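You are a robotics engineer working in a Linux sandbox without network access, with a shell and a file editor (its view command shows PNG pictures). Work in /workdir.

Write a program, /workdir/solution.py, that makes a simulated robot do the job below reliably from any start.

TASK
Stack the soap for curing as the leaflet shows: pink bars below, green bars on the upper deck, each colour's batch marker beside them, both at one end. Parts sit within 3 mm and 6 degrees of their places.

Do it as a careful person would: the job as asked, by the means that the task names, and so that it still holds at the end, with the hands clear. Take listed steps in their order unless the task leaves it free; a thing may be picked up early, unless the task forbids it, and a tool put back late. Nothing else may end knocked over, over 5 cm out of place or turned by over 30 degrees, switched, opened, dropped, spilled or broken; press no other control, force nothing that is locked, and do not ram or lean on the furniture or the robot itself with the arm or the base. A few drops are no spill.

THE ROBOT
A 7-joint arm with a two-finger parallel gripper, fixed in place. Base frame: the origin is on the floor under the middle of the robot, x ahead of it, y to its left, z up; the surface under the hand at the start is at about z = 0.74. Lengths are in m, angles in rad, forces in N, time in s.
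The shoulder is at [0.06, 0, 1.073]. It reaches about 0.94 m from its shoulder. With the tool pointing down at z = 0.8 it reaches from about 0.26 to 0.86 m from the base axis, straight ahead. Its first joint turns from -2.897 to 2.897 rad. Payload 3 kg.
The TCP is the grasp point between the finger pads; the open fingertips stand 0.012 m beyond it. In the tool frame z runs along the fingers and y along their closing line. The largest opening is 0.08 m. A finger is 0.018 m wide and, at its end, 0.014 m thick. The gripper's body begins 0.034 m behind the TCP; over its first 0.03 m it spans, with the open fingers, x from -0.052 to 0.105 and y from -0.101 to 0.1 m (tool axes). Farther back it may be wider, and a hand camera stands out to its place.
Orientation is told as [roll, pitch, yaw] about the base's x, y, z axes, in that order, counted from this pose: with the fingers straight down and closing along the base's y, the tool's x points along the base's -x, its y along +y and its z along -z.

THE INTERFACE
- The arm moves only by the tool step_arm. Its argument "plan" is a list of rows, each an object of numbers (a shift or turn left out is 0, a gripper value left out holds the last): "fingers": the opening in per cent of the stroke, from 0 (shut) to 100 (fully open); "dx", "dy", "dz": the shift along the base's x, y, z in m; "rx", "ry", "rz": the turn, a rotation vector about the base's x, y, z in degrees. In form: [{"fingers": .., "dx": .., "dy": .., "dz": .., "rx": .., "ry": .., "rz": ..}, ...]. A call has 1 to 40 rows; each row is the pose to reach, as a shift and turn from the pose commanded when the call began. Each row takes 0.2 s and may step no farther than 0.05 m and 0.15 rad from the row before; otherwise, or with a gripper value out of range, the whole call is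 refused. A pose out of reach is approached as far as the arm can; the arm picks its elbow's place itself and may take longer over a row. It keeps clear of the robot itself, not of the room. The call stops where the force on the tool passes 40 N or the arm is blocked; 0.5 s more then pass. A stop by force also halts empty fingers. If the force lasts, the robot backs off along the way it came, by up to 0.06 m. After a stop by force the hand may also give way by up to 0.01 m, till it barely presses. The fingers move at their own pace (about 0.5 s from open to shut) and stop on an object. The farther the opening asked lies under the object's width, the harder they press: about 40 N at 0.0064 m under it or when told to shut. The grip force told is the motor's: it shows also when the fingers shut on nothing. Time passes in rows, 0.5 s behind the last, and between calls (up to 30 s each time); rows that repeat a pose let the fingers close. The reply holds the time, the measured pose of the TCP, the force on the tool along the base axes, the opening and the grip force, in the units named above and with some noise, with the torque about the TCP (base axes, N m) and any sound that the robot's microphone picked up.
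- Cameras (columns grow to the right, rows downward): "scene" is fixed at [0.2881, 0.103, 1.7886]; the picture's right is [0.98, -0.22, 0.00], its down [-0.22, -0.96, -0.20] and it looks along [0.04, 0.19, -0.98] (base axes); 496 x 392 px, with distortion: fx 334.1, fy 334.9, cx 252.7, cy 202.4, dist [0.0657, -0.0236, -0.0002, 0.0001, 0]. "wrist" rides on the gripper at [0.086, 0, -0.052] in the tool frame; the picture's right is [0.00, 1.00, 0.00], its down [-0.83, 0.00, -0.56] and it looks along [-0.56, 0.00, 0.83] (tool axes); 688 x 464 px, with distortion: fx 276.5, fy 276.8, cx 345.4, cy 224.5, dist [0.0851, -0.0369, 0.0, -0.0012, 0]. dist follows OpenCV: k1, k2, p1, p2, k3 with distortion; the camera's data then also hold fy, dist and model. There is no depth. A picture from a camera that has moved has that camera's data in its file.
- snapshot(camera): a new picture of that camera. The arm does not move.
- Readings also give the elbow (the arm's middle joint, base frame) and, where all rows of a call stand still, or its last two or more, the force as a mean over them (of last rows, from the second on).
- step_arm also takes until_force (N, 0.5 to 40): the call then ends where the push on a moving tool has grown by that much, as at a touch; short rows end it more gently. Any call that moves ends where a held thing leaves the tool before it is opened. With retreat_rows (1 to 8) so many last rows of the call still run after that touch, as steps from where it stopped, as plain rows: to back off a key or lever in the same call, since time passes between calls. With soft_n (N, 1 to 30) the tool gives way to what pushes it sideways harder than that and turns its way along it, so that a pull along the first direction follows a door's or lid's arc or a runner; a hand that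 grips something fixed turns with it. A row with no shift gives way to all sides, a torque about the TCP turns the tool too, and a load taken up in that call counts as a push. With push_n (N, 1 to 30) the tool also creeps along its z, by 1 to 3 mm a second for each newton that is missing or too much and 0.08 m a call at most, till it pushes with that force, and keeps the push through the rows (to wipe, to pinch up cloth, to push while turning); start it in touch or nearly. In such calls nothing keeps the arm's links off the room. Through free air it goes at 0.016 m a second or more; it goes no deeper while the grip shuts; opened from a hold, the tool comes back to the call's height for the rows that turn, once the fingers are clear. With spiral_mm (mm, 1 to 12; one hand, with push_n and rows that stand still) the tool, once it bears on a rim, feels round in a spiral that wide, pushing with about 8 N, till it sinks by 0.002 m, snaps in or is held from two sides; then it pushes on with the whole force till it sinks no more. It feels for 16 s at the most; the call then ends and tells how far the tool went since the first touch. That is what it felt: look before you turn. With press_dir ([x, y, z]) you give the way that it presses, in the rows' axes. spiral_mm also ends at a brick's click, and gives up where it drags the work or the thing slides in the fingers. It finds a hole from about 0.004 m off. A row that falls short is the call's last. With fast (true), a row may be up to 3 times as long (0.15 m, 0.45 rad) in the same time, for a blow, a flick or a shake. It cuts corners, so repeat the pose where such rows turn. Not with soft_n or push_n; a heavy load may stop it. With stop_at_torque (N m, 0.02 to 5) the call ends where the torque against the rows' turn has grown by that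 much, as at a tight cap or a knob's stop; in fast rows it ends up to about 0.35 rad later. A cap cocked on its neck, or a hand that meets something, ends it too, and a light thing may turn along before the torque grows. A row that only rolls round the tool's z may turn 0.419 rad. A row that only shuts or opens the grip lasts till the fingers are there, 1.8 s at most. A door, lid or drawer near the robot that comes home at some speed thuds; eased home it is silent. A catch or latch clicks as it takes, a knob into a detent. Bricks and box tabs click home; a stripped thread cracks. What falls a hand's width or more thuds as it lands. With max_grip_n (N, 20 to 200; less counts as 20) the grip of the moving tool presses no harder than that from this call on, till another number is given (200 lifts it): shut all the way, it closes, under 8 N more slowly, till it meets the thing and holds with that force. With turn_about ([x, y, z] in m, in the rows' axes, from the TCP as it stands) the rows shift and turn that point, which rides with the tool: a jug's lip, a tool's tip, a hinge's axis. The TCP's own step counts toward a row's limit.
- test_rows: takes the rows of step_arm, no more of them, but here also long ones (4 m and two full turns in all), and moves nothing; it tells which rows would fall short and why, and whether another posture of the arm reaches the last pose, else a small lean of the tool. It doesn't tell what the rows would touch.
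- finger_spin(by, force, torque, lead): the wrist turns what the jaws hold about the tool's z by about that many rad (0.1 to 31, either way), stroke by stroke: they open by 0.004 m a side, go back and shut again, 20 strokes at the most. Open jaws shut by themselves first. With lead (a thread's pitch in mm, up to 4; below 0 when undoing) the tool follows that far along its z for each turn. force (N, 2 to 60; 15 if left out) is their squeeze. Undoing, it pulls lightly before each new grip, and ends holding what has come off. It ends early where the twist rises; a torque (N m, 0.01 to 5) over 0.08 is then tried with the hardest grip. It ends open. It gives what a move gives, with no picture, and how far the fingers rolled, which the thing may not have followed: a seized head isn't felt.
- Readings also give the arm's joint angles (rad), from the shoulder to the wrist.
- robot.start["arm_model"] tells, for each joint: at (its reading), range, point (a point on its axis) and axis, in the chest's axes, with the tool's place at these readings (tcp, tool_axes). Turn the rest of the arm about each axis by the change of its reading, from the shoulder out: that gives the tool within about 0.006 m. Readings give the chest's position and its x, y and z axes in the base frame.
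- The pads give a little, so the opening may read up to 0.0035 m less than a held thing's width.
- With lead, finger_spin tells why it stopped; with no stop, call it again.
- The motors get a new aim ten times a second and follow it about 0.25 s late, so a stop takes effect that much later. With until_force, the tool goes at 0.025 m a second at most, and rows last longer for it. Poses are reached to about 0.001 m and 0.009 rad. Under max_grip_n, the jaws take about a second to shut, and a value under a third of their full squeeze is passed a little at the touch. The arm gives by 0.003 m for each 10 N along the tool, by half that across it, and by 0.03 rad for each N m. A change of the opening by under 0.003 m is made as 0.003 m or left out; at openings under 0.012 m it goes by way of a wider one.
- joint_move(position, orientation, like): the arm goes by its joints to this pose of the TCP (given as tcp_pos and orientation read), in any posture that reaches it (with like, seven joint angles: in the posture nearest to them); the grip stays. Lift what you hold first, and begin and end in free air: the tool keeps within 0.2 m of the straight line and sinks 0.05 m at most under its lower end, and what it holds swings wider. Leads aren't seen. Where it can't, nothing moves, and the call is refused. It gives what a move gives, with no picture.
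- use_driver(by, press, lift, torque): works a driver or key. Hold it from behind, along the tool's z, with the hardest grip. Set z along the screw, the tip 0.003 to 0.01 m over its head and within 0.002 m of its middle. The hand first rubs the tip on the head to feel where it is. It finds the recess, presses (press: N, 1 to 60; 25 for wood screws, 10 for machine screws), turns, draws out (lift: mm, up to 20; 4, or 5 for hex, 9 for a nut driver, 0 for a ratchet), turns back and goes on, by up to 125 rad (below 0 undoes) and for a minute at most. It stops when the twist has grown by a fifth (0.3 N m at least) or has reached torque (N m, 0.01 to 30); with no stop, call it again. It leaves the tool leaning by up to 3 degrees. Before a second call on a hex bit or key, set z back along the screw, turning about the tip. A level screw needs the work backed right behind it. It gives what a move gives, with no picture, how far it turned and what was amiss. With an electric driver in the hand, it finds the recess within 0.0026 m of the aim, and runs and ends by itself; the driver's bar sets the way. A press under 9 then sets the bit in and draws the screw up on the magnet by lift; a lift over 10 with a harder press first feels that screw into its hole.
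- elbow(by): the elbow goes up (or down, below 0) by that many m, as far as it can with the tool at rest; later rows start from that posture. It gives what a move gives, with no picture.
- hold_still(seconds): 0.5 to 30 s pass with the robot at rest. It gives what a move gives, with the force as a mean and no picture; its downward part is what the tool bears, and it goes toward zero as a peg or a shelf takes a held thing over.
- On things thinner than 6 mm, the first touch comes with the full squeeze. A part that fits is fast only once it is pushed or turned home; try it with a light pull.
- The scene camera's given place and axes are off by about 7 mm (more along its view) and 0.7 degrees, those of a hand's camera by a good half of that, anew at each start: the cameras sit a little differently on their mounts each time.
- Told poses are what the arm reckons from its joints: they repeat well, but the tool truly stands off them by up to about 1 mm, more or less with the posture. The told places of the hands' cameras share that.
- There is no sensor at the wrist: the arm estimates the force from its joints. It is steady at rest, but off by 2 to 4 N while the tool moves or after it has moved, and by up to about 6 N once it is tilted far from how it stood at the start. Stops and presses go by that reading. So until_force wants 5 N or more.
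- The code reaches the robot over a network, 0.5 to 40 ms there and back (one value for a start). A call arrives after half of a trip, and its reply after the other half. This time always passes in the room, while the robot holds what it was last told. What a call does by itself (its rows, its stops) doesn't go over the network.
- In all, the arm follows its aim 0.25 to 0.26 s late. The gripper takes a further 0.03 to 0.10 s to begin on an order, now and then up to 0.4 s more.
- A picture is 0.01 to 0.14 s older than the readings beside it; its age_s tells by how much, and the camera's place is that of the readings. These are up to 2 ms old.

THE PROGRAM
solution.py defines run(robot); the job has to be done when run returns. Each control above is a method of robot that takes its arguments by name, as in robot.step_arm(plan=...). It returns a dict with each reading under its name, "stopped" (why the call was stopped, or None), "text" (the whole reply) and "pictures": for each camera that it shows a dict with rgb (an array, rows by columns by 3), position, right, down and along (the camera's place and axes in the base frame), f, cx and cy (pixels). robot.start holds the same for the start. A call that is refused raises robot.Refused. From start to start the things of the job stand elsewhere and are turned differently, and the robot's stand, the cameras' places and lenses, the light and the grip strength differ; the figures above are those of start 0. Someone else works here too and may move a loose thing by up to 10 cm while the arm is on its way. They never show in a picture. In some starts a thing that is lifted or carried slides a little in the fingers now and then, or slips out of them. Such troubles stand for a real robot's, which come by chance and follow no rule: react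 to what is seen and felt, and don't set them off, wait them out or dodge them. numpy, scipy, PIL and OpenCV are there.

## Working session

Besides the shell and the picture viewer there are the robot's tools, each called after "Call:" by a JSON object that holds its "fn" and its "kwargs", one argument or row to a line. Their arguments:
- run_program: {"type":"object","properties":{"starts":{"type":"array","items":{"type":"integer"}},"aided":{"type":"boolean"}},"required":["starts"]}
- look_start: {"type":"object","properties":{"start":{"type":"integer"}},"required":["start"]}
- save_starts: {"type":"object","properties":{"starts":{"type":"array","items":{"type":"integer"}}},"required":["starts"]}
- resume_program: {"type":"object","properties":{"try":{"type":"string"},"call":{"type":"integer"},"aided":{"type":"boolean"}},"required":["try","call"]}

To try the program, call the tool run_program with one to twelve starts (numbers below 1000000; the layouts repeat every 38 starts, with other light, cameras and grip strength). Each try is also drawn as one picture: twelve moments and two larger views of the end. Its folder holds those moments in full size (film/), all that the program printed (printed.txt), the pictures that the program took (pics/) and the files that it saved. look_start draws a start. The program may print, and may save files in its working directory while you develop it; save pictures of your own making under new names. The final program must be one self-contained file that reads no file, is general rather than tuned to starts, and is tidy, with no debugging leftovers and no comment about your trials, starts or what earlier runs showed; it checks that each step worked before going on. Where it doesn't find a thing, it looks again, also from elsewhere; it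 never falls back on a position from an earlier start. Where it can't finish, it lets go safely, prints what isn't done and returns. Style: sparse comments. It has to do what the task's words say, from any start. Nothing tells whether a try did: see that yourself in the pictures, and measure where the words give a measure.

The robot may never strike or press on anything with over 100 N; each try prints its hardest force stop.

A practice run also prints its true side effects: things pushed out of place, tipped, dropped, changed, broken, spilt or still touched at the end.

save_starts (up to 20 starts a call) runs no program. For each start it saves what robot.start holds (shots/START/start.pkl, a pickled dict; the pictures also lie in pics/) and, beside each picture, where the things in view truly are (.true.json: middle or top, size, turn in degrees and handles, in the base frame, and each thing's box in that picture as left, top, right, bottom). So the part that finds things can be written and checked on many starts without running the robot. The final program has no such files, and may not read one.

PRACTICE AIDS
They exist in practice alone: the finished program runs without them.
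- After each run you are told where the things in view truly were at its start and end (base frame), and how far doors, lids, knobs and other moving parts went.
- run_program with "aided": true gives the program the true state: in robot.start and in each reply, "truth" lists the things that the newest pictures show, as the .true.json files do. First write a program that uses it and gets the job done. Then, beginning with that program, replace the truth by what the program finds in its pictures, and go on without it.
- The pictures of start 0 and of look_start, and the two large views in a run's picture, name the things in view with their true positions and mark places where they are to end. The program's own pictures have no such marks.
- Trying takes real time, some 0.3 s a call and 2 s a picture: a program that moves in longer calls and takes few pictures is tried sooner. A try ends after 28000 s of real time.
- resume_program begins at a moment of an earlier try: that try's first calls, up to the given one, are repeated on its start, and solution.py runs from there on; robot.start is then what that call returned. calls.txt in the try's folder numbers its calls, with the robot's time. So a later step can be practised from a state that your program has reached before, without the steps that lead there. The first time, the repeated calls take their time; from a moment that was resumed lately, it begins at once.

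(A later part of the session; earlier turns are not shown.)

```bash
cd /workdir; cat src/f_job.py
```

```text
# ---------------------------------------------------------------- the job

PARTS = ([("bar", "pink"), ("bar", "green")] * 6 + [("marker", "pink"), ("marker", "green")]
         + [("post", "brown")] * 4 + [("holder", "wood")] * 2 + [("base", "wood"), ("deck", "wood")])
# A spot to look at (from the middle of the base's foot), the way to face in degrees, and the camera's height over it.
TABLE_VIEWS = [((-0.17, -0.13, 0), 90, 0.34), ((-0.31, -0.06, 0), 70, 0.34), ((-0.30, 0.11, 0), 90, 0.34),
               ((-0.02, -0.06, 0), 15, 0.27), ((0.02, -0.08, 0), 175, 0.27),
               ((0.30, 0.11, 0), 90, 0.34), ((0.31, -0.06, 0), 110, 0.34), ((0.17, -0.13, 0), 90, 0.34)]
STACK_VIEWS = [((0.08, -0.02, 0.14), 90, 0.22), ((-0.08, -0.02, 0.14), 90, 0.22)]
SNUG = (0.0002, 0.0002, 0.0002, 0.002, 0.002, 0.002)
SEATED = 0.003
# A bar sits in its slot, or rides with one end on a rail.
SEATS = [(0, 0.008 * s, 0.004 * abs(s), 0.09 * s, 0, 0) for s in (0, -1, 1)]
PROBES = 0.0025 * np.array([(0, 0), (0, 0), (1, 0), (-1, 0), (0, 1), (0, -1), (2, 0), (-2, 0)])


class Job:
    def __init__(self, robot):
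        self.robot, self.arm = robot, Arm(robot)
        self.kinematics = self.arm.kinematics
        picture = robot.start["pictures"]["wrist"]
        self.cast, self.fix = colour_cast(picture), np.eye(4)
        self.first = View(picture, self.cast, tool=self.arm.T, opening=self.arm.width)
        self.mount = inv(self.arm.T) @ self.first.told
        self.things, self.planner = [], None
        self.held = self.grasp = self.gripped = self.in_hand = None
        self.begun, self.moves = False, 0
        self.setbacks, self.alarms, self.redone = Counter(), Counter(), Counter()

    # -- looking

    def look(self):
        if self.held:
            self.held.T = self.arm.T @ self.in_hand
        return View(self.robot.snapshot(camera="wrist")["pictures"]["wrist"], self.cast, self.fix, self.arm.T, self.arm.width)

    def others(self, *things):
        return [t for t in self.things if t not in things]

    def viewpoint(self, spot, yaw, height, pitch):
        """The tool pose at which the hand camera has a spot in the middle of its picture."""
        R = turn(z=yaw) @ turn(y=pitch) @ DOWN
        camera = R @ self.mount
        return shift(*(spot + camera[:3, 2] * height / camera[2, 2] - camera[:3, 3])) @ R

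    def find_table(self):
        """Finds the racks, the leaflet and the table from high above."""
        picture = self.robot.start["pictures"]["scene"]
        scene = View(picture, colour_cast(picture))
        centre = table_centre([scene, self.first])
        self.arm.move(at_height(self.arm.T, max(1.13, self.arm.T[2, 3])))
        for swing in (0, 0.25, -0.25, 0.6, -0.6):
            ahead = self.arm.T[:3, 3] if centre is None else centre
            yaw = self.kinematics.bearing(shift(*ahead)) + swing
            away = turn(z=yaw)[:3, 0]
            far = np.clip(norm((ahead - self.kinematics.shoulder)[:2]), 0.5, 0.7)
            spot = np.append((self.kinematics.shoulder + far * away)[:2], TABLE)
            self.arm.move(self.viewpoint(spot, yaw, 0.5, 12 * DEG), rest=1)
            view = self.look()
            racks = find_racks(view, spot, away)
            leaflet = racks and find_leaflet([view, scene], racks[0])
            if leaflet:
                self.things += [*racks, leaflet]
                self.planner = Planner(self.things, Table([view, scene], leaflet), self.kinematics)
                return view
        raise Failure("the rack and the leaflet aren't in sight")

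    def visit(self, spot, yaw, height, pitches):
        """A picture of a spot from about this side and height, in a list that is empty if the hand can't go there."""
        self.keep_posture()
        space = self.planner.space(self.things, self.held)
        for rise, pitch in itertools.product((0, 0.06, 0.12), pitches):
            T = self.viewpoint(spot, yaw, height + rise, pitch * DEG)
            if space.reaches(T) and space.gaps(T, hand_boxes(0.08)).min() > 0.02 and (rows := self.route(T, 0.08)):
                self.follow(rows, 0.08, OUT_OF_REACH)
                view = self.look()
                if self.held:
                    view.hide(self.held)
                return [view]
        return []

    def tour(self, stations, swing=0):
        """Pictures from the stations, turned round their spots by `swing` degrees."""
        base = self.planner.base.T @ shift(z=-BASE_HEIGHT)
        # A lost thing may lie on top of the others.
        lowest = max(t.cloud[:, 2].max() for t in self.things if t.kind != "leaflet") + 0.16 - TABLE
        return [view for spot, yaw, height in stations
                for view in self.visit(apply(base, spot), heading(base) + (yaw + swing) * DEG, max(height, lowest - spot[2]), (12, 0, -12, -24))]

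    def circle(self, thing):
        """Pictures of a thing from close by, from all sides."""
        middle = self.kinematics.bearing(thing.T)
        yaws = sorted(middle + wrap(heading(thing.T) + a * DEG - middle) for a in (0, 90, 180, 270))
        return [view for yaw in yaws for view in self.visit(thing.centre, yaw, 0.19, (0, -12, 12, -24, 24))]

    def examine(self, thing, views):
        close = self.circle(thing)
        self.things.remove(thing)
        views, others = close + views * (len(close) < 3), self.others(self.held)
        for found in search(views, [thing.sort], others, self.planner.table, (2,)):
            if found.kind == "bar":
                found.T = right_way_up(found, views, others)
            log("examined", found, n=len(close), at=1000 * found.centre, z=found.T[2, :3])
            found.strayed = self.begun
            self.things.append(found)
            self.planner.claim(found)

    def find_anew(self, thing):
        self.examine(thing, [])
        if self.lost():
            raise Setback(f"the {thing} has gone astray")

    def first_survey(self):
        views, racks = [self.find_table()], self.things[:2]
        for swing in (0, 25, -25):
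            views += self.tour(TABLE_VIEWS, swing)
            fix = calibrate(views, racks)
            if fix is not None:
                self.fix = fix
                leaflet = self.things[2]
                leaflet.T = (find_leaflet(views, racks[0]) or leaflet).T
                self.planner.table = Table(views, leaflet)
                return self.take_stock(views) or self.survey()
        raise Failure("the holes of the rack can't be made out")

    def survey(self):
        for swing in (0, 25, -25):
            if self.take_stock(self.tour(TABLE_VIEWS + STACK_VIEWS * self.planner.deck.done, swing)):
                return
        raise Failure("can't find the " + ", ".join(str(Thing(*sort, None)) for sort in self.lost()))

    def lost(self):
        return list((Counter(PARTS) - Counter(t.sort for t in self.things)).elements())

    def measure(self, thing, views):
        """A copy of a standing or lying thing, fitted to the pictures, and its support by them."""
        found, others = thing.at(thing.T), self.others(thing, self.held)
        if thing.kind == "bar" and thing.done:
            return found, refit(found, views, others, ON_TABLE, SEATS, thing.T)
        return found, fit(found, views, others, ON_TABLE)

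    def take_stock(self, views):
        """Brings the known things up to date and searches for the rest. Returns whether all are known."""
        for thing in self.others(self.held):
            if thing.kind != "leaflet" and not self.planner.covered(thing):
                trial, support = self.measure(thing, views)
                fill, seen = filling(trial, views, self.others(thing, self.held))
                log("stock", thing, sup=support, fill=fill, seen=seen, moved=apart(trial.T, thing.T))
                distance, angle = apart(trial.T, thing.T)
                settled = thing.place or any(t.place and t.place.support is thing for t in self.things)
                unmoved = settled or support > 0.35 and fill > 0.7 and distance < 0.002 and angle < 2 * DEG
                if seen > 0.6 and (fill < 0.4 or not unmoved and not sure(thing, support)):
                    self.things.remove(thing)
                elif support > 0.5 and (distance > 0.005 or angle > 6 * DEG and thing.kind != "post") or not settled and thing is not self.planner.base:
                    thing.T, thing.place = trial.T, None
                    self.settle(thing)
        doubtful = []
        for thing, plain in search(views, self.lost(), self.others(self.held), self.planner.table).items():
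            if thing.kind in ("base", "deck"):
                self.find_again(thing)
            else:
                self.things.append(thing)
                doubtful += [thing] * (not plain or self.begun)
        for thing in doubtful:
            self.examine(thing, views)
        return not self.lost()

    def find_again(self, found):
        rack = getattr(self.planner, found.kind)
        turned = found.T @ turn(z=np.pi)
        rack.T, rack.place = min(found.T, turned, key=lambda T: apart(T, rack.T)[1]), None
        self.things.insert(0, rack)
        self.settle(rack)

    def check(self, view, spot):
        """Makes sure that the things round a spot are where they are thought to be, and no others."""
        if self.alarms[self.moves] >= 2:
            return
        for thing in self.others(self.held):
            if thing.kind != "leaflet" and not self.planner.covered(thing) and norm(thing.centre - spot) < 0.15 + thing.shape.radius:
                fill, seen = filling(thing, [view], self.others(thing))
                if seen > 0.4 and fill < 0.25 and fit(thing.at(thing.T), [view], self.others(thing), SNUG, (0.002, 0.001)) < 0.4:
                    self.alarms[self.moves] += 1
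                    raise Setback(f"the {thing} isn't where it was")
        if stray_area(view, self.things, spot) > 2.5e-4:
            self.alarms[self.moves] += 1
            raise Setback("something new is in the way")

    def locate(self, thing, view, margin):
        """Measures a thing's pose anew and takes it over if it fits better by the margin; what stands on it moves along."""
        same, moved, others = thing.at(thing.T), thing.at(thing.T), self.others(thing)
        kept = fit(same, [view], others, SNUG, (0.002, 0.001))
        best = refit(moved, [view], others, ON_TABLE, NUDGES)
        log("locate", thing, kept=kept, best=best, moved=apart(moved.T, thing.T))
        if max(kept, best) < (0.42 if thing.kind in ("marker", "post") else 0.3) - 0.05 * self.setbacks[self.moves]:
            raise Setback(f"the {thing} isn't where it was")
        if best > kept + margin:
            thing.T = moved.T
            self.settle(thing)

    def settle(self, support):
        for thing in self.things:
            if thing.place and thing.place.support is support:
                thing.T = support.T @ thing.pose
                self.settle(thing)

    def watch_load(self):
        view, thing = self.look(), self.held
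        thing.T, plain = find_slide(thing.at(view.tool @ self.gripped), view)
        self.in_hand, thing.awry = inv(view.tool) @ thing.T, not plain
        return view

    # -- moving

    def route(self, T, opening, low=False):
        space = self.planner.space(self.things, self.held)
        if not self.held:
            return space.route(self.arm.aim, T, max(opening, self.arm.width))
        carry = self.arm.aim, T, self.arm.width, (self.held.shape, self.in_hand)
        return low and space.low_route(*carry) or space.route(*carry)

    def follow(self, rows, opening=None, harmless=None):
        stopped = self.arm.follow(rows, None if self.held else opening)
        self.mind_load()
        if stopped not in (None, harmless):
            raise Setback(f"the arm stopped: {stopped}")

    def mind_load(self):
        if self.held and (self.arm.width < 0.006 or "left the tool" in (self.arm.reply["stopped"] or "")):
            thing, self.held = self.held, None
            self.things.remove(thing)
            raise Setback(f"the {thing} slipped out")

    def keep_posture(self):
        """Keeps the elbow up. A wrist or an upper arm that has wound round is unwound high over the table."""
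        if self.arm.flipped:
            log("right", None, q=self.arm.reply["joint angles"])
            self.follow(self.kinematics.righting(self.arm.reply["joint angles"]), harmless=OUT_OF_REACH)
            log("righted", None, q=self.arm.reply["joint angles"])
        self.arm.lift_elbow()
        if self.arm.wound and not self.held:
            joints = np.array([self.kinematics.bearing(self.planner.table.T), -0.25, 0, 2.1, 0, 1.29, 0])
            rows = self.route(self.kinematics.forward(joints)[0], 0.08)
            log("unwind", None, rows=len(rows or ()), q=self.arm.reply["joint angles"])
            if rows and not self.arm.follow(rows):
                self.arm.take_posture(joints)
                log("unwound", None, q=self.arm.reply["joint angles"])

    def travel(self, T, opening=None):
        for low in (True, False):
            self.keep_posture()
            rows = self.route(T, opening, low)
            log("travel", self.held, rows=len(rows or ()), top=1000 * max(P[2, 3] for P in rows or [T]))
            stopped = rows and self.arm.follow(rows, None if self.held else opening)
            self.mind_load()
            if not (stopped and self.arm.flipped):
                break
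        distance, angle = apart(self.arm.T, T)
        if stopped or distance > 0.006 or angle > 0.04:
            self.planner.barred.append(T)
            raise Setback(f"the arm doesn't get there: {stopped or 'no free way'}")
        self.arm.lift_elbow()

    def rise(self, height):
        self.follow(self.kinematics.between(self.arm.aim, backed(self.arm.aim, height), 0.015), harmless=OUT_OF_REACH)

    def pick(self, move):
        thing, grasp = move.thing, move.grasp
        planned = thing.T @ grasp.before
        opening = self.planner.space(self.things, thing).rate(planned, grasp.span, thing)[1]
        hover = np.clip(thing.cloud[:, 2].max() + 0.045 - planned[2, 3], max(0.05, TABLE + 0.095 - planned[2, 3]), 0.08)
        self.travel(backed(planned, hover), opening)
        view = self.look()
        self.check(view, thing.centre)
        self.locate(thing, view, -0.05)
        T = thing.T @ grasp.before
        if apart(T, planned)[0] > 0.003 and not self.planner.space(self.things, thing).allows(move):
            raise Setback(f"the {thing} has shifted")
        if self.arm.move(backed(T, hover - 0.005), T, rest=1, until_force=10):
            self.planner.barred.append(T)
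            self.rise(0.06)
            raise Setback(f"the hand met something on its way down to the {thing}")
        self.arm.grip(0)
        off = inv(self.arm.T) @ T
        log("grip", thing, width=1000 * self.arm.width, off=1000 * off[:3, 3], r=rotvec(off) / DEG, lean=np.arccos(-T[2, 2]) / DEG, at=1000 * grasp.after[:3, 3])
        if abs(self.arm.width - grasp.width) > 0.004:
            self.arm.grip(opening)
            self.rise(0.06)
            raise Setback(f"the grip on the {thing} failed")
        self.held, self.grasp, thing.place = thing, grasp, None
        self.gripped = self.in_hand = shift(off[0, 3], 0, off[2, 3]) @ inv(grasp.after)
        self.rise(0.025)

    def push(self, move):
        thing = move.thing
        self.travel(backed(thing.T @ move.tool, 0.06), 0)
        view = self.look()
        self.check(view, thing.centre)
        T = thing.T @ move.tool
        if self.arm.move(backed(T, 0.04), T, rest=1, until_force=7):
            self.planner.barred.append(T)
            self.rise(0.06)
            raise Setback(f"the hand met something on its way down behind the {thing}")
        self.arm.move(shift(*move.way) @ T, until_force=10)
        before, thing.T = thing.T, shift(*(self.arm.T - T)[:2, 3]) @ thing.T
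        log("pushed", thing, way=1000 * move.way, at=1000 * thing.centre)
        self.arm.move(shift(*(-RUN_UP * move.way / norm(move.way))) @ self.arm.aim)
        self.rise(0.06)
        self.find_anew(thing)
        if self.things[-1].distance(thing.at(before).cloud).max() < 0.004:
            self.planner.barred.append(T)
            raise Setback(f"the {thing} doesn't give way")
        self.moves += 1

    def lower(self, move, offset):
        """Lowers the held thing till it touches, giving way sideways in a hole. Returns how far it is from its seat."""
        depth = move.place.depth
        T = shift(*apply(turn(z=heading(self.arm.aim)), (*offset, 0))) @ move.goal @ inv(self.in_hand)
        above, lowest = shift(z=depth + 0.005) @ T, min(T[2, 3], (move.goal @ self.grasp.after)[2, 3]) - 0.004
        if move.thing.awry:
            above, lowest = at_height(T, max(above[2, 3], self.arm.aim[2, 3])), lowest - 0.004
        self.follow(self.kinematics.between(self.arm.aim, above, 0.01) + [above])
        off = inv(T) @ self.arm.T
        # A touch at speed would swivel a marker in the fingers.
        short, stride = np.inf, 0.0015 if move.thing.kind == "marker" else 0.0025 if move.thing.awry else 0.045
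        for force in (8, 12, 12):
            touched = self.arm.move(at_height(T, lowest), stride=stride, until_force=force)
            self.mind_load()
            before, short = short, self.arm.T[2, 3] - T[2, 3]
            log("down", move.thing, off=1000 * off[:3, 3], r=rotvec(off) / DEG, touched=bool(touched), short=1000 * short, f=self.arm.reply["force"])
            if not 0.002 < short < min(depth - 0.001, before - 0.0006):
                break
            T = shift(*np.clip(2e-4 * np.array(self.arm.reply["force"][:2]), -0.002, 0.002)) @ at_height(self.arm.T, T[2, 3])
        if abs(short) > 0.002 and depth:
            self.watch_load()
        return (self.arm.T @ self.in_hand)[2, 3] - move.goal[2, 3]

    def put(self, move):
        thing, place, planned = move.thing, move.place, self.in_hand
        self.travel(shift(z=place.depth + 0.032) @ move.goal @ inv(planned))
        view = None if thing.awry else self.watch_load()
        if not thing.awry:
            self.check(view, place.point)
            if place.depth and thing.kind != "deck":
                self.locate(place.support, view, 0.08)
        space = self.planner.space(self.things, thing)
        for count, offset in enumerate(PROBES, 1):
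            opening = space.room(move.goal @ inv(self.in_hand), self.grasp.width, thing.at(move.goal), 0.001)[1]
            if opening is None or apart(planned, self.in_hand)[1] > 12 * DEG or thing.awry and place.depth and thing.kind == "bar":
                raise Misfit(f"the {thing} has turned in the fingers")
            short = self.lower(move, offset)
            if short < SEATED or not place.depth:
                break
            self.rise(0.006)
            if thing.awry and count > 1 or count == len(PROBES):
                self.rise(0.02)
                thing.awry |= self.setbacks[self.moves] > 0
                raise (Misfit if thing.awry else Setback)(f"the {thing} doesn't go in")
        self.arm.grip(opening)
        thing.T, thing.place, thing.pose, self.held = move.goal, place, move.pose, None
        self.moves += 1
        self.rise(0.05)
        if not place.depth and thing.kind != "deck" and (thing.awry or abs(short) > SEATED or thing.kind != "bar"):
            return self.find_anew(thing)
        thing.awry = False
        self.inspect(thing)

    def inspect(self, thing):
        """Looks at a thing that was just put down; if it is off its place, it will be taken up again."""
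        views, pegged = [self.look()], thing.kind in ("marker", "post")
        found, support = self.measure(thing, views)
        if support < (0.63 if pegged else 0.5 if thing.kind == "bar" else 0.3):
            found, support = self.measure(thing, self.circle(thing) or views)
        distance, angle = apart(found.T, thing.T)
        log("put", thing, sup=support, d=1000 * (inv(thing.T) @ found.T)[:3, 3], r=rotvec(inv(thing.T) @ found.T) / DEG)
        if support < (0.45 if pegged else 0.3) or distance > 0.007:
            self.things.remove(thing)
            raise Setback(f"the {thing} doesn't stand as it should")
        crooked = distance > 0.0027 and thing.kind == "bar" or angle > 3.5 * DEG and thing.kind == "marker"
        if not thing.done or crooked and self.redone[thing] < 2 and self.planner.direct(self.others(thing), found, [thing.place]):
            self.redone[thing] += thing.done
            thing.T, thing.place = found.T, None

    def holding(self):
        return self.held and self.grasp._replace(after=inv(self.in_hand))

    def put_aside(self):
        self.put(self.planner.aside(self.held, self.holding()))

    def recover(self):
        self.rise(max(0.01, TABLE + 0.13 - self.arm.T[2, 3]))
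        if self.held and (self.setbacks[self.moves] > 1 or self.held.awry or self.held is self.planner.deck):
            self.held.awry |= self.setbacks[self.moves] > 3
            self.put_aside()
        self.survey()

    def let_go(self):
        """Puts down what the hand holds, on a spare place or else right below."""
        try:
            if self.held:
                self.put_aside()
        except (Failure, Setback):
            if self.held:
                self.arm.move(at_height(self.arm.aim, TABLE + 0.013), until_force=8)
                self.arm.grip(self.arm.width + 0.006)
                self.arm.move(shift(z=0.08) @ self.arm.aim)

    def next_move(self):
        try:
            return self.planner.next_move(self.held, self.holding())
        except Failure:
            if not self.planner.barred:
                raise
            self.planner.barred.clear()
            return self.next_move()

    def work(self):
        self.first_survey()
        self.begun, unsure = True, False
        while self.moves < 70 and self.setbacks[self.moves] < 7:
            try:
                if unsure:
                    self.recover()
                    unsure = False
                if not any(self.planner.missing()):
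                    for view in self.tour(STACK_VIEWS):
                        self.check(view, self.planner.deck.centre)
                    return
                move = self.next_move()
                if isinstance(move, Push):
                    self.push(move)
                    continue
                log("MOVE", move.thing, cost=move.cost, to=move.place.wants or getattr(move.place.support, "kind", "table"))
                if not self.held:
                    self.pick(move)
                self.put(move)
            except Setback as setback:
                print(f"Setback: {setback}.")
                self.setbacks[self.moves] += 1
                unsure = unsure or not isinstance(setback, Misfit) or self.setbacks[self.moves] > 3
        raise Failure("too many setbacks")


def run(robot):
    job = Job(robot)
    try:
        job.work()
        print("The stack is complete.")
    except (Failure, Setback) as failure:
        job.let_go()
        print(f"Not finished: {failure}.")
```

```bash
cd /workdir; cat src/d_plan.py src/e_order.py
```

```text
# ---------------------------------------------------------------- clearance, grasps and routes

AMPLE, TIGHT, RUN_UP = 0.025, 0.004, 0.003
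ALL_ROUND = range(0, 360, 30)
CORNERS = np.array(list(itertools.product((0, 1), repeat=3)))
FINGERTIPS = box_points(hand_boxes(0)[:10], 0.02)
HAND_CORE = np.array([(*p, 1) for spans in hand_boxes(0)[10:] + (0.007, -0.007)
                      for p in itertools.product(*(np.linspace(a, b, 2 + int((b - a) / 0.03)) for a, b in spans[:2]), spans[2, 1:])])


def box_gaps(points, boxes):
    near = points[((points > boxes[..., 0].min(0) - AMPLE) & (points < boxes[..., 1].max(0) + AMPLE)).all(1)]
    outside = np.maximum(np.maximum(boxes[:, None, :, 0] - near, near - boxes[:, None, :, 1]), 0)
    return np.sqrt((outside ** 2).sum(-1).min(1, initial=AMPLE ** 2))


# The tool's pose in the thing's frame and the room that the thing takes between the fingers, before and after they shut.
Grasp = namedtuple("Grasp", "before span after width cost")


class Place:
    """Where a thing can stand: equally good poses on a support, into which it sinks by `depth`."""

    def __init__(self, support, pose, depth, yaws=(0, 180), wants=None, cost=0.0):
        self.support, self.depth, self.wants, self.cost = support, depth, wants, cost
        self.poses = [pose @ turn(z=a * DEG) for a in yaws]

    @property
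    def point(self):
        return (self.support.T @ self.poses[0])[:3, 3]


class Move(namedtuple("Move", "cost thing grasp place pose then", defaults=[None])):
    """A thing is taken and put down; `then` is its next move, if this one only leads up to that."""

    @property
    def goal(self):
        return self.place.support.T @ self.pose


class Push(namedtuple("Push", "thing tool way freeing")):
    """The shut fingers push a thing along a level way, from a tool pose given in its frame, to free it or only to gain room."""

    @property
    def goal(self):
        return shift(*self.way) @ self.thing.T


def cheapest(costs):
    return np.argsort(costs)[:np.isfinite(costs).sum()]


def grasps(kind):
    """All ways of holding a kind of thing. A standing marker may be met askew: fingers on its faces straighten it."""
    sides, all_round, square, ways = (90, -90), range(-180, 180, 15), [(0, 0)], []
    if kind == "bar":
        for y, z in itertools.product(either(0, 0.012, 0.024, 0.035), (0.007, 0.020, 0.033, 0.0455, 0.0585)):
            shallow = min(0.044 - abs(y), z, 0.0655 - z) < 0.015
            ways.append((shift(0, y, z), sides, all_round, square, 0.026, 1.2 * shallow))
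        ways += [(shift(x, y, 0.033) @ turn(y=90 * DEG), sides, all_round, square, 0.066, 0.5)
                 for x in (-0.005, 0.005) for y in (0, -0.02, 0.02, -0.032, 0.032)]
    elif kind == "marker":
        leaning, lying = either(0, 10, *range(20, 71, 5)), either(*range(40, 76, 5), 95)
        for y, z in [(0, 0.038)] + [(y, 0.043) for y in either(0, 0.011, 0.019)]:
            most = {0: 41, 0.011: 53, 0.019: 26}[abs(y)]
            askew = [(a, b) for a in either(0, 10, 20, 30, 40, 48) for b in either(0, 8, 16, 22, 28) if np.hypot(a / most, b / 30) < 1.02]
            ways.append((shift(0, y, z), sides, leaning, askew, 0.012, 40 * abs(y) + 60 * (z - 0.034)))
        for x, z in itertools.product(either(0, 0.008), (0.034, 0.040, 0.046)):
            askew = list(itertools.product(either(0, 10), either(0, 10)))
            ways.append((shift(x, 0, z), (0, 180), leaning, askew, 0.044, 80 * abs(x) + 60 * (z - 0.034)))
        for x, z in itertools.product(either(0.006, 0.009), (0.027, 0.034, 0.040, 0.046)):
            ways.append((shift(x, 0, z), (0, 180), lying, square, 0.044, 80 * abs(x) + 60 * abs(z - 0.040)))
        ways += [(shift(s * 0.009, 0, 0.0255) @ turn(y=s * 90 * DEG), sides, either(0, 15, 30), square, 0.051, 2) for s in (-1, 1)]
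        ways += [(shift(0, y, 0.034), sides, either(*range(75, 151, 15)), square, 0.012, 1) for y in either(0, 0.012)]
        ways += [(shift(x, 0, 0.030), (0, 180), either(*range(110, 151, 10)), square, 0.044, 1) for x in either(0, 0.008)]
    elif kind == "post":
        ways += [(turn(z=a * DEG) @ shift(x, 0, z), (0,), range(-90, 91, 15), square, 0.018, 100 * abs(x) + 30 * (0.095 - z))
                 for x in either(0, 0.008) for z in (0.095, 0.078, 0.061) for a in ALL_ROUND]
    else:
        ways += [(shift(0, y, -0.0042), sides, (0,), square, 0.017, 100 * abs(y)) for y in either(0, 0.005)]
        ways += [(shift(0, 0, -0.002), sides, either(10, 20), square, 0.017, 1)]
    found = []
    for T, yaws, pitches, askew, width, cost in ways:
        for yaw, pitch in itertools.product(yaws, pitches):
            across, down = T @ turn(z=yaw * DEG), DOWN @ turn(y=pitch * DEG)
            if box_gaps(apply(inv(across @ down), SHAPES[kind].cloud[::3]), hand_boxes(width)[10:]).min() > 0.006:
                for twist, roll in askew:
                    before = across @ turn(z=twist * DEG) @ turn(x=roll * DEG) @ down
                    span = 2 * abs(apply(inv(before), SHAPES[kind].solids[0].corners)[:, 1]).max() if twist or roll else width
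                    extra = (0.5 + abs(twist) / 20) * bool(twist) + (roll / 11) ** 2
                    found.append(Grasp(before, span, across @ down, width, cost + extra))
    if kind == "post":
        # Either end can become the top.
        found += [g._replace(before=shift(z=2 * PEG + POST_BODY) @ turn(x=np.pi) @ g.before) for g in found]
    return found


GRASPS = {kind: grasps(kind) for kind in ("bar", "marker", "post", "deck")}
SQUARE = {kind: [np.array(v) for v in zip(*((g.before, g.width) for g in ways if g.span == g.width))] for kind, ways in GRASPS.items()}


class Space:
    """The free room among things, above the table and before the wall behind it."""

    def __init__(self, things, table, kinematics, barred=()):
        self.things, self.clouds = things, [t.cloud for t in things]
        self.bounds = np.array([(c.min(0), c.max(0)) for c in self.clouds]).reshape(-1, 2, 3)
        self.table, self.kinematics, self.barred = table, kinematics, barred
        self.rated = {}
        self.relief, cloud = np.full((200, 200), TABLE + 0.007), np.vstack(self.clouds)
        np.maximum.at(self.relief, self.cells(cloud), cloud[:, 2])

    def cells(self, points):
        index = ((points - self.table.T[:3, 3]) / 0.008 + 100).astype(int).clip(0, 199)
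        return index[..., 0], index[..., 1]

    def near(self, points, reach):
        low, high = points.min(0) - reach, points.max(0) + reach
        met = ((self.bounds[:, 0] < high) & (self.bounds[:, 1] > low)).all(1)
        cloud = np.vstack([c for c, m in zip(self.clouds, met) if m] + [np.zeros(3)])
        return cloud[cloud[:, 2] > low[2]]

    def gaps(self, T, boxes, floor=TABLE):
        corners = apply(T, boxes[:, np.arange(3), CORNERS])
        lowest = corners[..., 2].min(1)
        to_wall = self.table.half[1] + 0.015 - apply(inv(self.table.T), corners)[..., 1].max(1)
        return np.min([box_gaps(apply(inv(T), self.near(corners.reshape(-1, 3), AMPLE)), boxes), lowest - floor, to_wall], 0)

    def reaches(self, T):
        """Whether the arm can take this pose with its forearm and wrist clear."""
        posture = self.kinematics.solve(T)
        if posture is None or any(d < 0.02 and a < 0.25 for d, a in (apart(T, B) for B in self.barred)):
            return False
        joints, axes = posture
        balls = [(joints[5] - s * axes[4], 0.08) for s in (0, 0.08, 0.16, 0.24, 0.32)] + [(joints[6], 0.07)]
        # The forearm bulges to one side.
        balls += [(joints[5] - s * axes[4] + 0.08 * axes[5], 0.066) for s in (0, 0.06, 0.12, 0.17)]
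        return all(p[2] - r > TABLE and (norm(self.near(p[None], r) - p) > r).all() for p, r in balls)

    def room(self, T, width, thing, least=TIGHT):
        """The room left when coming down to a tool pose round a thing, and the opening that leaves most."""
        body, own, room = hand_boxes(0)[10:], thing.cloud[::2], AMPLE
        poses = [backed(T, rise) for rise in (0, 0.015, 0.035, 0.06)]
        for P in poses:
            room = min(room, self.gaps(P, body).min())
            if room < least:
                return room, None
        room = min(room, *(box_gaps(apply(inv(P), own), body).min() + 0.003 for P in poses[:3]))
        options = [(min(extra / 2, *(self.gaps(P, hand_boxes(width + extra)[:10]).min() for P in poses[:3])) + 0.003, width + extra)
                   for extra in (min(0.016, 0.08 - width), 0.010, 0.0045)]
        return min(room, max(options)[0]), max(options)[1]

    def rate(self, T, width, thing):
        """The cost of the narrowness round a tool pose, inf where the hand can't go there, and the opening to use."""
        key = (np.round(T, 4) + 0).tobytes(), width
        if key not in self.rated:
            room, opening = self.room(T, width, thing)
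            fine = room >= TIGHT and self.reaches(T) and self.reaches(backed(T, 0.08))
            self.rated[key] = (max(0, 0.010 - room) / 0.004) ** 2 if fine else np.inf, opening
        return self.rated[key]

    def strain(self, tools, middles):
        """What leaning, stretching, turning the camera away and holding off the middle cost; inf where plainly blocked."""
        lean = np.arccos(np.clip(-tools[..., 2, 2], -1, 1))
        slack = self.kinematics.slack(tools)
        out = tools[..., :2, 3] - self.kinematics.shoulder[:2]
        side = tools[..., :2, 1]
        turned = np.arctan2(-(out * side).sum(-1), out[..., 0] * side[..., 1] - out[..., 1] * side[..., 0])
        cost = (lean / 0.55) ** 2 + ramp(slack, 0.012, 0) + (turned / 3) ** 2 + (norm(tools[..., :2, 3] - middles[..., :2]) / 0.04) ** 2
        fine = (lean < 76 * DEG) & (abs(tools[..., 2, 1]) < 0.74) & (slack > 0.001) & (slack < FOLDED)
        core = (tools[fine, :3] @ HAND_CORE.T).transpose(0, 2, 1)
        fine[fine] = (core[..., 2] > self.relief[self.cells(core)]).all(1)
        return np.where(fine, cost, np.inf)

    def fits(self, thing, place, pose):
        there = thing.at(place.support.T @ pose)
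        return not any(there.overlaps(t) for t in self.things if not t.done and t is not place.support)

    def move(self, thing, places, limit=np.inf, holding=None):
        """The cheapest way of bringing a thing to one of the places, or None."""
        targets = [(place, pose) for place in places for pose in place.poses if self.fits(thing, place, pose)]
        if not targets:
            return None
        standing = thing.upright and thing.T[2, 3] < TABLE + 0.002
        ways, best = [holding] if holding else [g for g in GRASPS[thing.kind] if standing or g.span == g.width], None
        first = np.array([g.cost for g in ways], float)
        if not holding:
            first += self.strain(thing.T @ np.array([g.before for g in ways]), thing.centre)
        goals = np.array([place.support.T @ pose for place, pose in targets])
        middles = (goals @ np.append(thing.shape.centre, 1))[:, :3]
        for i in cheapest(first):
            grasp = ways[i]
            if not first[i] < limit:
                break
            costs = first[i] + self.strain(goals @ grasp.after, middles) + [place.cost for place, _ in targets]
            if costs.min() < limit and not holding:
                costs += self.rate(thing.T @ grasp.before, grasp.span, thing)[0]
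            for k in np.argsort(costs):
                if not costs[k] < limit:
                    break
                cost = costs[k] + self.rate(goals[k] @ grasp.after, grasp.width, thing.at(goals[k]))[0]
                if cost < limit:
                    limit, best = cost - 0.05, Move(cost, thing, grasp, *targets[k])
        return best

    def can_take(self, thing, limit=np.inf):
        tools = thing.T @ SQUARE[thing.kind][0]
        return any(self.rate(tools[i], SQUARE[thing.kind][1][i], thing)[0] < limit for i in cheapest(self.strain(tools, thing.centre))[:60])

    def frees(self, thing, way):
        """Whether a thing can be taken once it has gone a way, and also if it falls short."""
        return all(self.can_take(thing.at(shift(*(k * way)) @ thing.T), 1) for k in (1, 1 - 0.012 / norm(way)))

    def slides(self, thing, ways):
        """How far a thing can slide along each row of ways, which begin at nought; it may graze what it lies against."""
        points = thing.cloud[::len(thing.shape.cloud) // 150] + ways[:, :, None]
        margin = self.table.margin(points).min(-1)
        free = margin > min(margin[0, 0] - 0.001, 0.02)
        for other in self.things:
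            if norm(other.centre - thing.centre) < other.shape.radius + thing.shape.radius + 0.2:
                gap = (abs(apply(inv(other.T), points) - other.shape.centre) - other.shape.half).max(-1).min(-1)
                free &= gap > min(gap[0, 0] - 0.003, 0.002)
        return np.minimum.accumulate(free, 1)

    def sweeps(self, T, way):
        """Whether the shut hand can come down to a tool pose, go along a level way and leave again."""
        end, shut = shift(*way) @ T, hand_boxes(0)
        poses = self.kinematics.between(end, T, 0.012) + [backed(P, rise) for P in (T, end) for rise in (0, 0.02, 0.04, 0.06)]
        gaps = (self.gaps(P, shut) for P in poses)
        return all(g[:10].min() > 0.0015 and g[10:].min() > TIGHT for g in gaps) and all(map(self.reaches, (T, end, backed(T, 0.06))))

    def pushers(self, thing, ahead):
        """Tool poses with the shut fingertips just behind a thing, the handiest first."""
        frame = shift(*thing.centre[:2]) @ turn(z=ahead)
        cloud, tools, costs = apply(inv(frame), thing.cloud), [], []
        for yaw, pitch in itertools.product(ALL_ROUND, either(0, 15, 30, 45)):
            R = turn(z=yaw * DEG) @ DOWN @ turn(y=pitch * DEG)
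            tips = apply(R, FINGERTIPS)
            for aside, z in itertools.product(either(0, 0.006, 0.0115 * (yaw % 180 == 0)), TABLE + np.array([0.003, 0.009, 0.0155, 0.0205, 0.031, 0.042])):
                T = shift(0, aside - (R @ (0, 0, 0.012, 1))[1], z - tips[:, 2].min()) @ R
                points = apply(T, FINGERTIPS)
                met = cloud[(cloud[:, 2] > z - 0.001) & (abs(cloud[:, 1] - aside) < 0.017)]
                top = met[:, 2].max(initial=0)
                if top > z + (0.005 if thing.kind == "bar" else 0.008):
                    tools.append(frame @ shift(met[:, 0].min() - points[points[:, 2] < top + 0.002, 0].max() - RUN_UP) @ T)
                    costs.append(0.006 / (top - z) + 50 * abs(aside) + 0.5 * (yaw % 90 > 0))
        tools = np.reshape(tools, (-1, 4, 4))
        tools = tools[cheapest(self.strain(tools, tools[:, :3, 3]) + costs)]
        tools = (T for T in tools if box_gaps(apply(inv(T), thing.cloud), hand_boxes(0)[10:]).min() > TIGHT + RUN_UP)
        return list(itertools.islice((T for T in tools if self.sweeps(T, np.zeros(3))), 12))

    def crowding(self, points):
        return ndimage.gaussian_filter(np.maximum(self.relief - TABLE - 0.015, 1e-3), 5)[self.cells(points)]

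    def push(self, thing, freeing):
< truncated lines 258-336 >
...     return np.array(heights, float)

    def low_route(self, A, B, opening, load):
        """Rows from A to B that keep a load low and away from the table's edges, where a fall does least harm, or None."""
        kinematics, boxes = self.kinematics, hand_boxes(opening)
        sweep = kinematics.sweep(A, B)
        shares = np.linspace(0, 1, 2 + int(sweep / 0.2))
        turns = np.array(kinematics.blend(A, B, shares))
        frame = shift(*B[:2, 3]) @ turn(z=np.arctan2(B[1, 1], B[0, 1]))
        cells = np.argwhere(np.ones((141, 141))) - 70
        spots = apply(frame, np.c_[0.012 * cells, np.zeros(len(cells))])
        cells, spots = (a[self.table.holds(spots, -0.02)] for a in (cells, spots))
        hand, body = box_points(boxes, 0.012), apply(load[1], load[0].cloud)
        clouds = [np.vstack([apply(R, hand) - (0, 0, 0.018), apply(R, body) - (0, 0, 0.03)]) for R in turns]
        tools = np.repeat(turns[:, None], len(spots), 1)
        tools[..., :3, 3] = spots
        tools[..., 2, 3] = self.clear_heights(frame, 3 * cells, clouds)
        slack = kinematics.slack(tools)
        k, i = np.nonzero((slack > 0.003) & (slack < FOLDED - 0.005))
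        if len(k) < 100:
            return None
        nodes, z = np.c_[k, cells[i]], tools[k, i, 2, 3]
        a, b = cKDTree(nodes).query_pairs(1.8, output_type="ndarray").T
        beside = z.copy()
        np.maximum.at(beside, np.r_[a, b], z[np.r_[b, a]])
        fall = (z + beside) / 2 + np.array([apply(R, body)[:, 2].min() for R in turns])[k] - TABLE
        risk = (1 + (fall / 0.04) ** 2) * (1 + 4 * ramp(self.table.margin(spots)[i] - 0.6 * fall, 0.06, 0))
        lengths = norm((nodes[a] - nodes[b]) * (0.03, 0.012, 0.012)) + abs(z[a] - z[b])
        graph = sparse.coo_matrix((lengths * (risk[a] + risk[b]), (a, b)), (len(z), len(z)))
        ends = [np.r_[n, (inv(frame) @ T)[:2, 3] / 0.012] for n, T in ((0, A), (len(turns) - 1, B))]
        path, last = [norm(nodes - ends[0]).argmin()], norm(nodes - ends[1]).argmin()
        onward = sparse.csgraph.dijkstra(graph, False, last, True)[1]
        while onward[path[-1]] >= 0:
            path.append(onward[path[-1]])
        if norm(nodes[[path[0], path[-1]]] - ends).max() > 0.9:
            return None
        track = np.c_[shares[k], spots[i, :2], z][path[:1] + path + path[-1:]]
        track[:, 3] = ndimage.grey_closing(ndimage.maximum_filter1d(track[:, 3], 3), 11, mode="nearest")
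        track[:, :3] = ndimage.gaussian_filter1d(track[:, :3], 1.2, 0, mode="nearest")
        track[[0, -1]] = [(n, *T[:2, 3], max(T[2, 3], track[-n, 3])) for n, T in ((0, A), (1, B))]
        moves = np.diff(track, axis=0)
        times = np.r_[0, np.cumsum(np.maximum(norm(moves[:, 1:]) / 0.03, abs(moves[:, 0]) * sweep / 0.12) + 1e-6)]

        def poses(count):
            values = np.array([np.interp(np.linspace(0, times[-1], count + 1), times, column) for column in track.T])
            return [shift(*p) @ R for p, R in zip(values[1:].T, kinematics.blend(A, B, values[0]))]

        def gap(T):
            return min(self.gaps(T, boxes).min(), self.gaps(T @ load[1], load[0].boxes).min())

        across, least = poses(int(times[-1]) + 1), min(0.008, gap(A), gap(B)) - 0.003
        up, down = kinematics.between(A, across[0], 0.03), kinematics.between(across[-1], B, 0.03)
        if all(gap(T) > least for T in up + poses(2 * len(across)) + down) and all(self.reaches(T) for T in across):
            return up + across + across[-1:] + down + down[-1:]
        return None


# ---------------------------------------------------------------- choosing the next move

def first(options):
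    return next(filter(None, options), None)


class Planner:
    def __init__(self, things, table, kinematics):
        self.things, self.table, self.kinematics, self.barred = things, table, kinematics, []
        self.base, self.deck = (next(t for t in things if t.kind == kind) for kind in ("base", "deck"))

        def level(rack, colour):
            # Every other slot comes first: without neighbours, a bar can be held farther down.
            return ([Place(rack, shift(HOLE_X, 0, -PEG), PEG, wants=("marker", colour))]
                    + [Place(rack, shift(x, 0, -SLOT_DEPTH), SLOT_DEPTH, wants=("bar", colour)) for x in SLOTS[[5, 3, 1, 4, 2, 0]]])

        posts = [Place(self.base, shift(x, y, -PEG), PEG, ALL_ROUND, ("post", "brown"))
                 for y in (HOLE_Y, -HOLE_Y) for x in (-HOLE_X, HOLE_X)]
        top = Place(self.base, shift(z=POST_BODY + DECK_HEIGHT), PEG, wants=("deck", "wood"))
        self.steps = [level(self.base, "pink"), posts, [top], level(self.deck, "green")]

    def missing(self):
        """The places that are still empty, step by step."""
        return [[p for p in places if not any(t.place is p for t in self.things)] for places in self.steps]

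    def claim(self, thing):
        """Counts a bar as placed if it stands in one of the slots that are due."""
        for place in first(self.missing()) or ():
            for pose in place.poses:
                distance, angle = apart(place.support.T @ pose, thing.T)
                if place.wants == thing.sort and thing.kind == "bar" and distance < 0.0025 and angle < 3 * DEG:
                    thing.place, thing.pose = place, pose

    def space(self, world, *without):
        return Space([t for t in world if t not in without], self.table, self.kinematics, self.barred)

    def direct(self, world, thing, places, limit=np.inf):
        return self.space(world, thing).move(thing, places, limit)

    def parking(self, thing, stance):
        """Places where a thing can wait in one of its resting poses: spare holes, or the roomiest spots on the table."""
        if thing.kind in ("marker", "post") and stance == 0 and not thing.awry:
            racks = [self.deck] * ((thing.colour == "green") == self.deck.done) + [self.base] * (thing.colour == "pink")
            holes = [(t, hole) for t in racks for hole in HOLES]
            holes += [(t, (x, 0, HOLDER_HEIGHT)) for t in self.things if t.kind == "holder" for x in (-0.048, 0, 0.048)]
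            places = [Place(t, shift(x, y, z - PEG), PEG, ALL_ROUND) for t, (x, y, z) in holes if t.upright]
            return [p for p in places if all(t.distance(p.point[None] + (0, 0, 0.025)) > 0.01 for t in self.things)]
        return self.spots(thing, [RESTS[thing.kind][stance][0] @ turn(z=a) for a in (0, np.pi)[:1 + bool(stance)]])

    def spots(self, thing, rests):
        others, local = [t for t in self.things if t is not thing], level_grid((0, 0), 0.4, 0, 0.02).reshape(-1, 3)
        points, cloud = apply(self.table.T, local), np.vstack([t.cloud for t in others])
        room = np.min([t.distance(points + (0, 0, 0.01)) for t in others], 0).clip(0, 0.11)
        room -= 0.3 * np.maximum(0, abs(norm(points[:, :2] - self.kinematics.shoulder[:2]) - 0.52) - 0.14)
        room = np.minimum(room, self.table.margin(points) - 0.02)
        places = []
        while room.max() > 0.03 and len(places) < 12:
            k = room.argmax()
            place = Place(self.table, shift(*local[k]), 0, range(0, 360, 45), cost=1.5 * ramp(room[k], 0.1, 0.03))
            room[norm(points - points[k]) < 0.05] = 0
            near = cloud[norm(cloud - points[k]) < thing.shape.radius + 0.06]
            place.poses = [T @ S for T in place.poses for S in rests if thing.at(self.table.T @ T @ S).distance(near).min(initial=1) > 0.012]
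            places += [place] if place.poses else []
        return places

    def park(self, world, thing, suits, stances=None, holding=None):
        """The cheapest move to a waiting place, in the handiest resting pose, at which the thing passes a test, or None."""
        space = self.space(world, thing)
        for stance in range(stances or (1 if thing.upright else len(RESTS[thing.kind]))):
            places = self.parking(thing, stance)
            for _ in range(12):
                move = space.move(thing, places, holding=holding)
                if move is None:
                    break
                if onward := suits(thing.at(move.goal), stance):
                    return move if onward is True else move._replace(then=onward)
                move.place.cost += 2
                move.place.poses = [T for T in move.place.poses if apart(T, move.pose)[1] > 0.8]
        return None

    def start(self, world, thing, places, stances=None):
        """The first move of bringing a thing to one of the places, if need be by way of stops in ever handier resting poses."""
        move, rest = self.direct(world, thing, places), [t for t in world if t is not thing]
        if move or stances == 0:
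            return move
        return self.park(world, thing, lambda t, stance: self.start(rest, t, places, stance), stances)

    def push(self, world, thing, freeing=True):
        space = self.space(world, thing)
        pegged = thing.upright and thing.kind != "bar"
        return None if pegged or thing.place or freeing and space.can_take(thing) else space.push(thing, freeing)

    def stir(self, thing):
        """A push that gains room for a wedged thing, or for a loose one next to it."""
        near = [t for t in self.things if t.kind in ("bar", "marker", "post") and t.distance(thing.cloud).min() < 0.03]
        return (first(self.push(self.things, t, False) for t in sorted(near, key=lambda t: norm(t.centre - thing.centre)))
                or self.make_way(thing, lambda world: self.push(world, thing, False), True))

    def covered(self, thing):
        return self.deck.done and thing.done and thing.colour in ("pink", "brown")

    def make_way(self, thing, start, undo=False, wanted=None):
        """A move that takes away something that keeps `start`, a function of the world, from finding a move.

        With `undo`, that may be a thing that is in its place already. `wanted` is the thing that it is all for.
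        """
        loose = [t for t in self.things if t.kind in ("bar", "marker", "post") and t not in (thing, wanted)
                 and (not t.done or undo and not self.covered(t))]
        world = [t for t in self.things if t not in loose]
        move, blockers = start(world), []
        if move is None:
            return None
        for t in sorted(loose, key=lambda t: (not t.done, -norm(t.centre - thing.centre))):
            other = move if self.space(world + [t], thing).allows(move) else start(world + [t])
            if other:
                move, world = other, world + [t]
            else:
                blockers.append(t)

        def out_of_way(t, _):
            return bool(self.space(world + [t], thing).allows(move))

        return (first(self.park(self.things, t, out_of_way) for t in blockers) or first(self.push(self.things, t) for t in blockers)
                or first(self.make_way(t, lambda world: self.park(world, t, out_of_way), undo, thing) for t in blockers if not wanted))

    def retrieve(self, thing, places):
        """A move toward getting a strayed thing into its place if that is due, or else onto its feet."""
        due = [p for p in places if p.wants == thing.sort][:4 if thing.kind == "post" else 1]
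        spare = [] if thing.upright else self.parking(thing, 0)
        for place in spare:
            place.cost += 3

        starts = [lambda world: self.start(world, thing, due + spare), lambda world: self.push(world, thing)]
        return first(start(self.things) for start in starts) or first(self.make_way(thing, start, undo) for undo in (False, True) for start in starts)

    def look_ahead(self):
        """A move that saves a green thing from ending out of reach beside the finished rack."""
        deck = self.deck.at(self.base.T @ self.steps[2][0].poses[0])
        future = [deck] + [Thing("post", "brown", self.base.T @ p.poses[0]) for p in self.steps[1]]
        future += [t for t in self.things if t.kind not in ("post", "deck")]

        def easy(thing, world):
            place, limit = (self.steps[3][3], 3.8) if thing.kind == "bar" else (self.steps[3][0], 7)
            return self.direct(world, thing, [Place(deck, place.poses[0], place.depth)], limit) is not None

        while gone := [t for t in future if t.colour == "green" and easy(t, future)]:
            future = [t for t in future if t not in gone]
        for thing in [t for t in future if t.colour == "green"]:
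            def start(world):
                return self.park(world, thing, lambda t, _: easy(t, [other for other in future if other is not thing]))

            if move := start(self.things) or self.make_way(thing, start):
                return move
        return None

    def aside(self, held, grasp):
        """A move that puts the held thing down: in a resting pose, or else as it hangs and from as low as the hand can go."""
        if move := self.park(self.things, held, lambda *_: True, len(RESTS[held.kind]), grasp):
            return move
        hanging, held.awry = shift(*-held.centre[:2], -held.cloud[:, 2].min()) @ held.T, True
        for z in (0, 0.01, 0.02, 0.035):
            if move := self.space(self.things, held).move(held, self.spots(held, [shift(z=z) @ hanging]), holding=grasp):
                return move
        raise Failure(f"there is no room for putting down the {held}")

    def next_move(self, held, grasp):
        number, places = next((k, places) for k, places in enumerate(self.missing()) if places)
        if held:
            goals = [p for p in places if p.wants == held.sort and not held.awry][:1]
            return self.space(self.things, held).move(held, goals, holding=grasp) or self.aside(held, grasp)
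        for thing in self.things:
            if thing.strayed and not thing.upright and (move := self.retrieve(thing, places)):
                return move
        if number in (1, 2) and (move := self.look_ahead()):
            return move
        errands = [(place, [t for t in self.things if t.sort == place.wants and not t.done])
                   for k, place in enumerate(places) if place.wants not in [p.wants for p in places[:k]]]
        for place, things in errands:
            move, limit = None, np.inf
            for thing in things:
                carry = 2 * norm(thing.centre - place.point)
                if better := self.direct(self.things, thing, [place], limit - carry):
                    move, limit = better, better.cost + carry
            if move:
                return move
        pairs = [(thing, place) for place, things in errands[::-1] for thing in things]
        move = (first(self.start(self.things, thing, [place]) for thing, place in pairs)
                or first(self.make_way(thing, lambda world: self.start(world, thing, [place])) for thing, place in pairs)
                or first(self.retrieve(thing, places) for thing, _ in pairs) or first(self.stir(thing) for thing, _ in pairs))
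        if move:
            return move
        raise Failure(f"there is no room or reach for moving the {errands[0][1][0]}")
```

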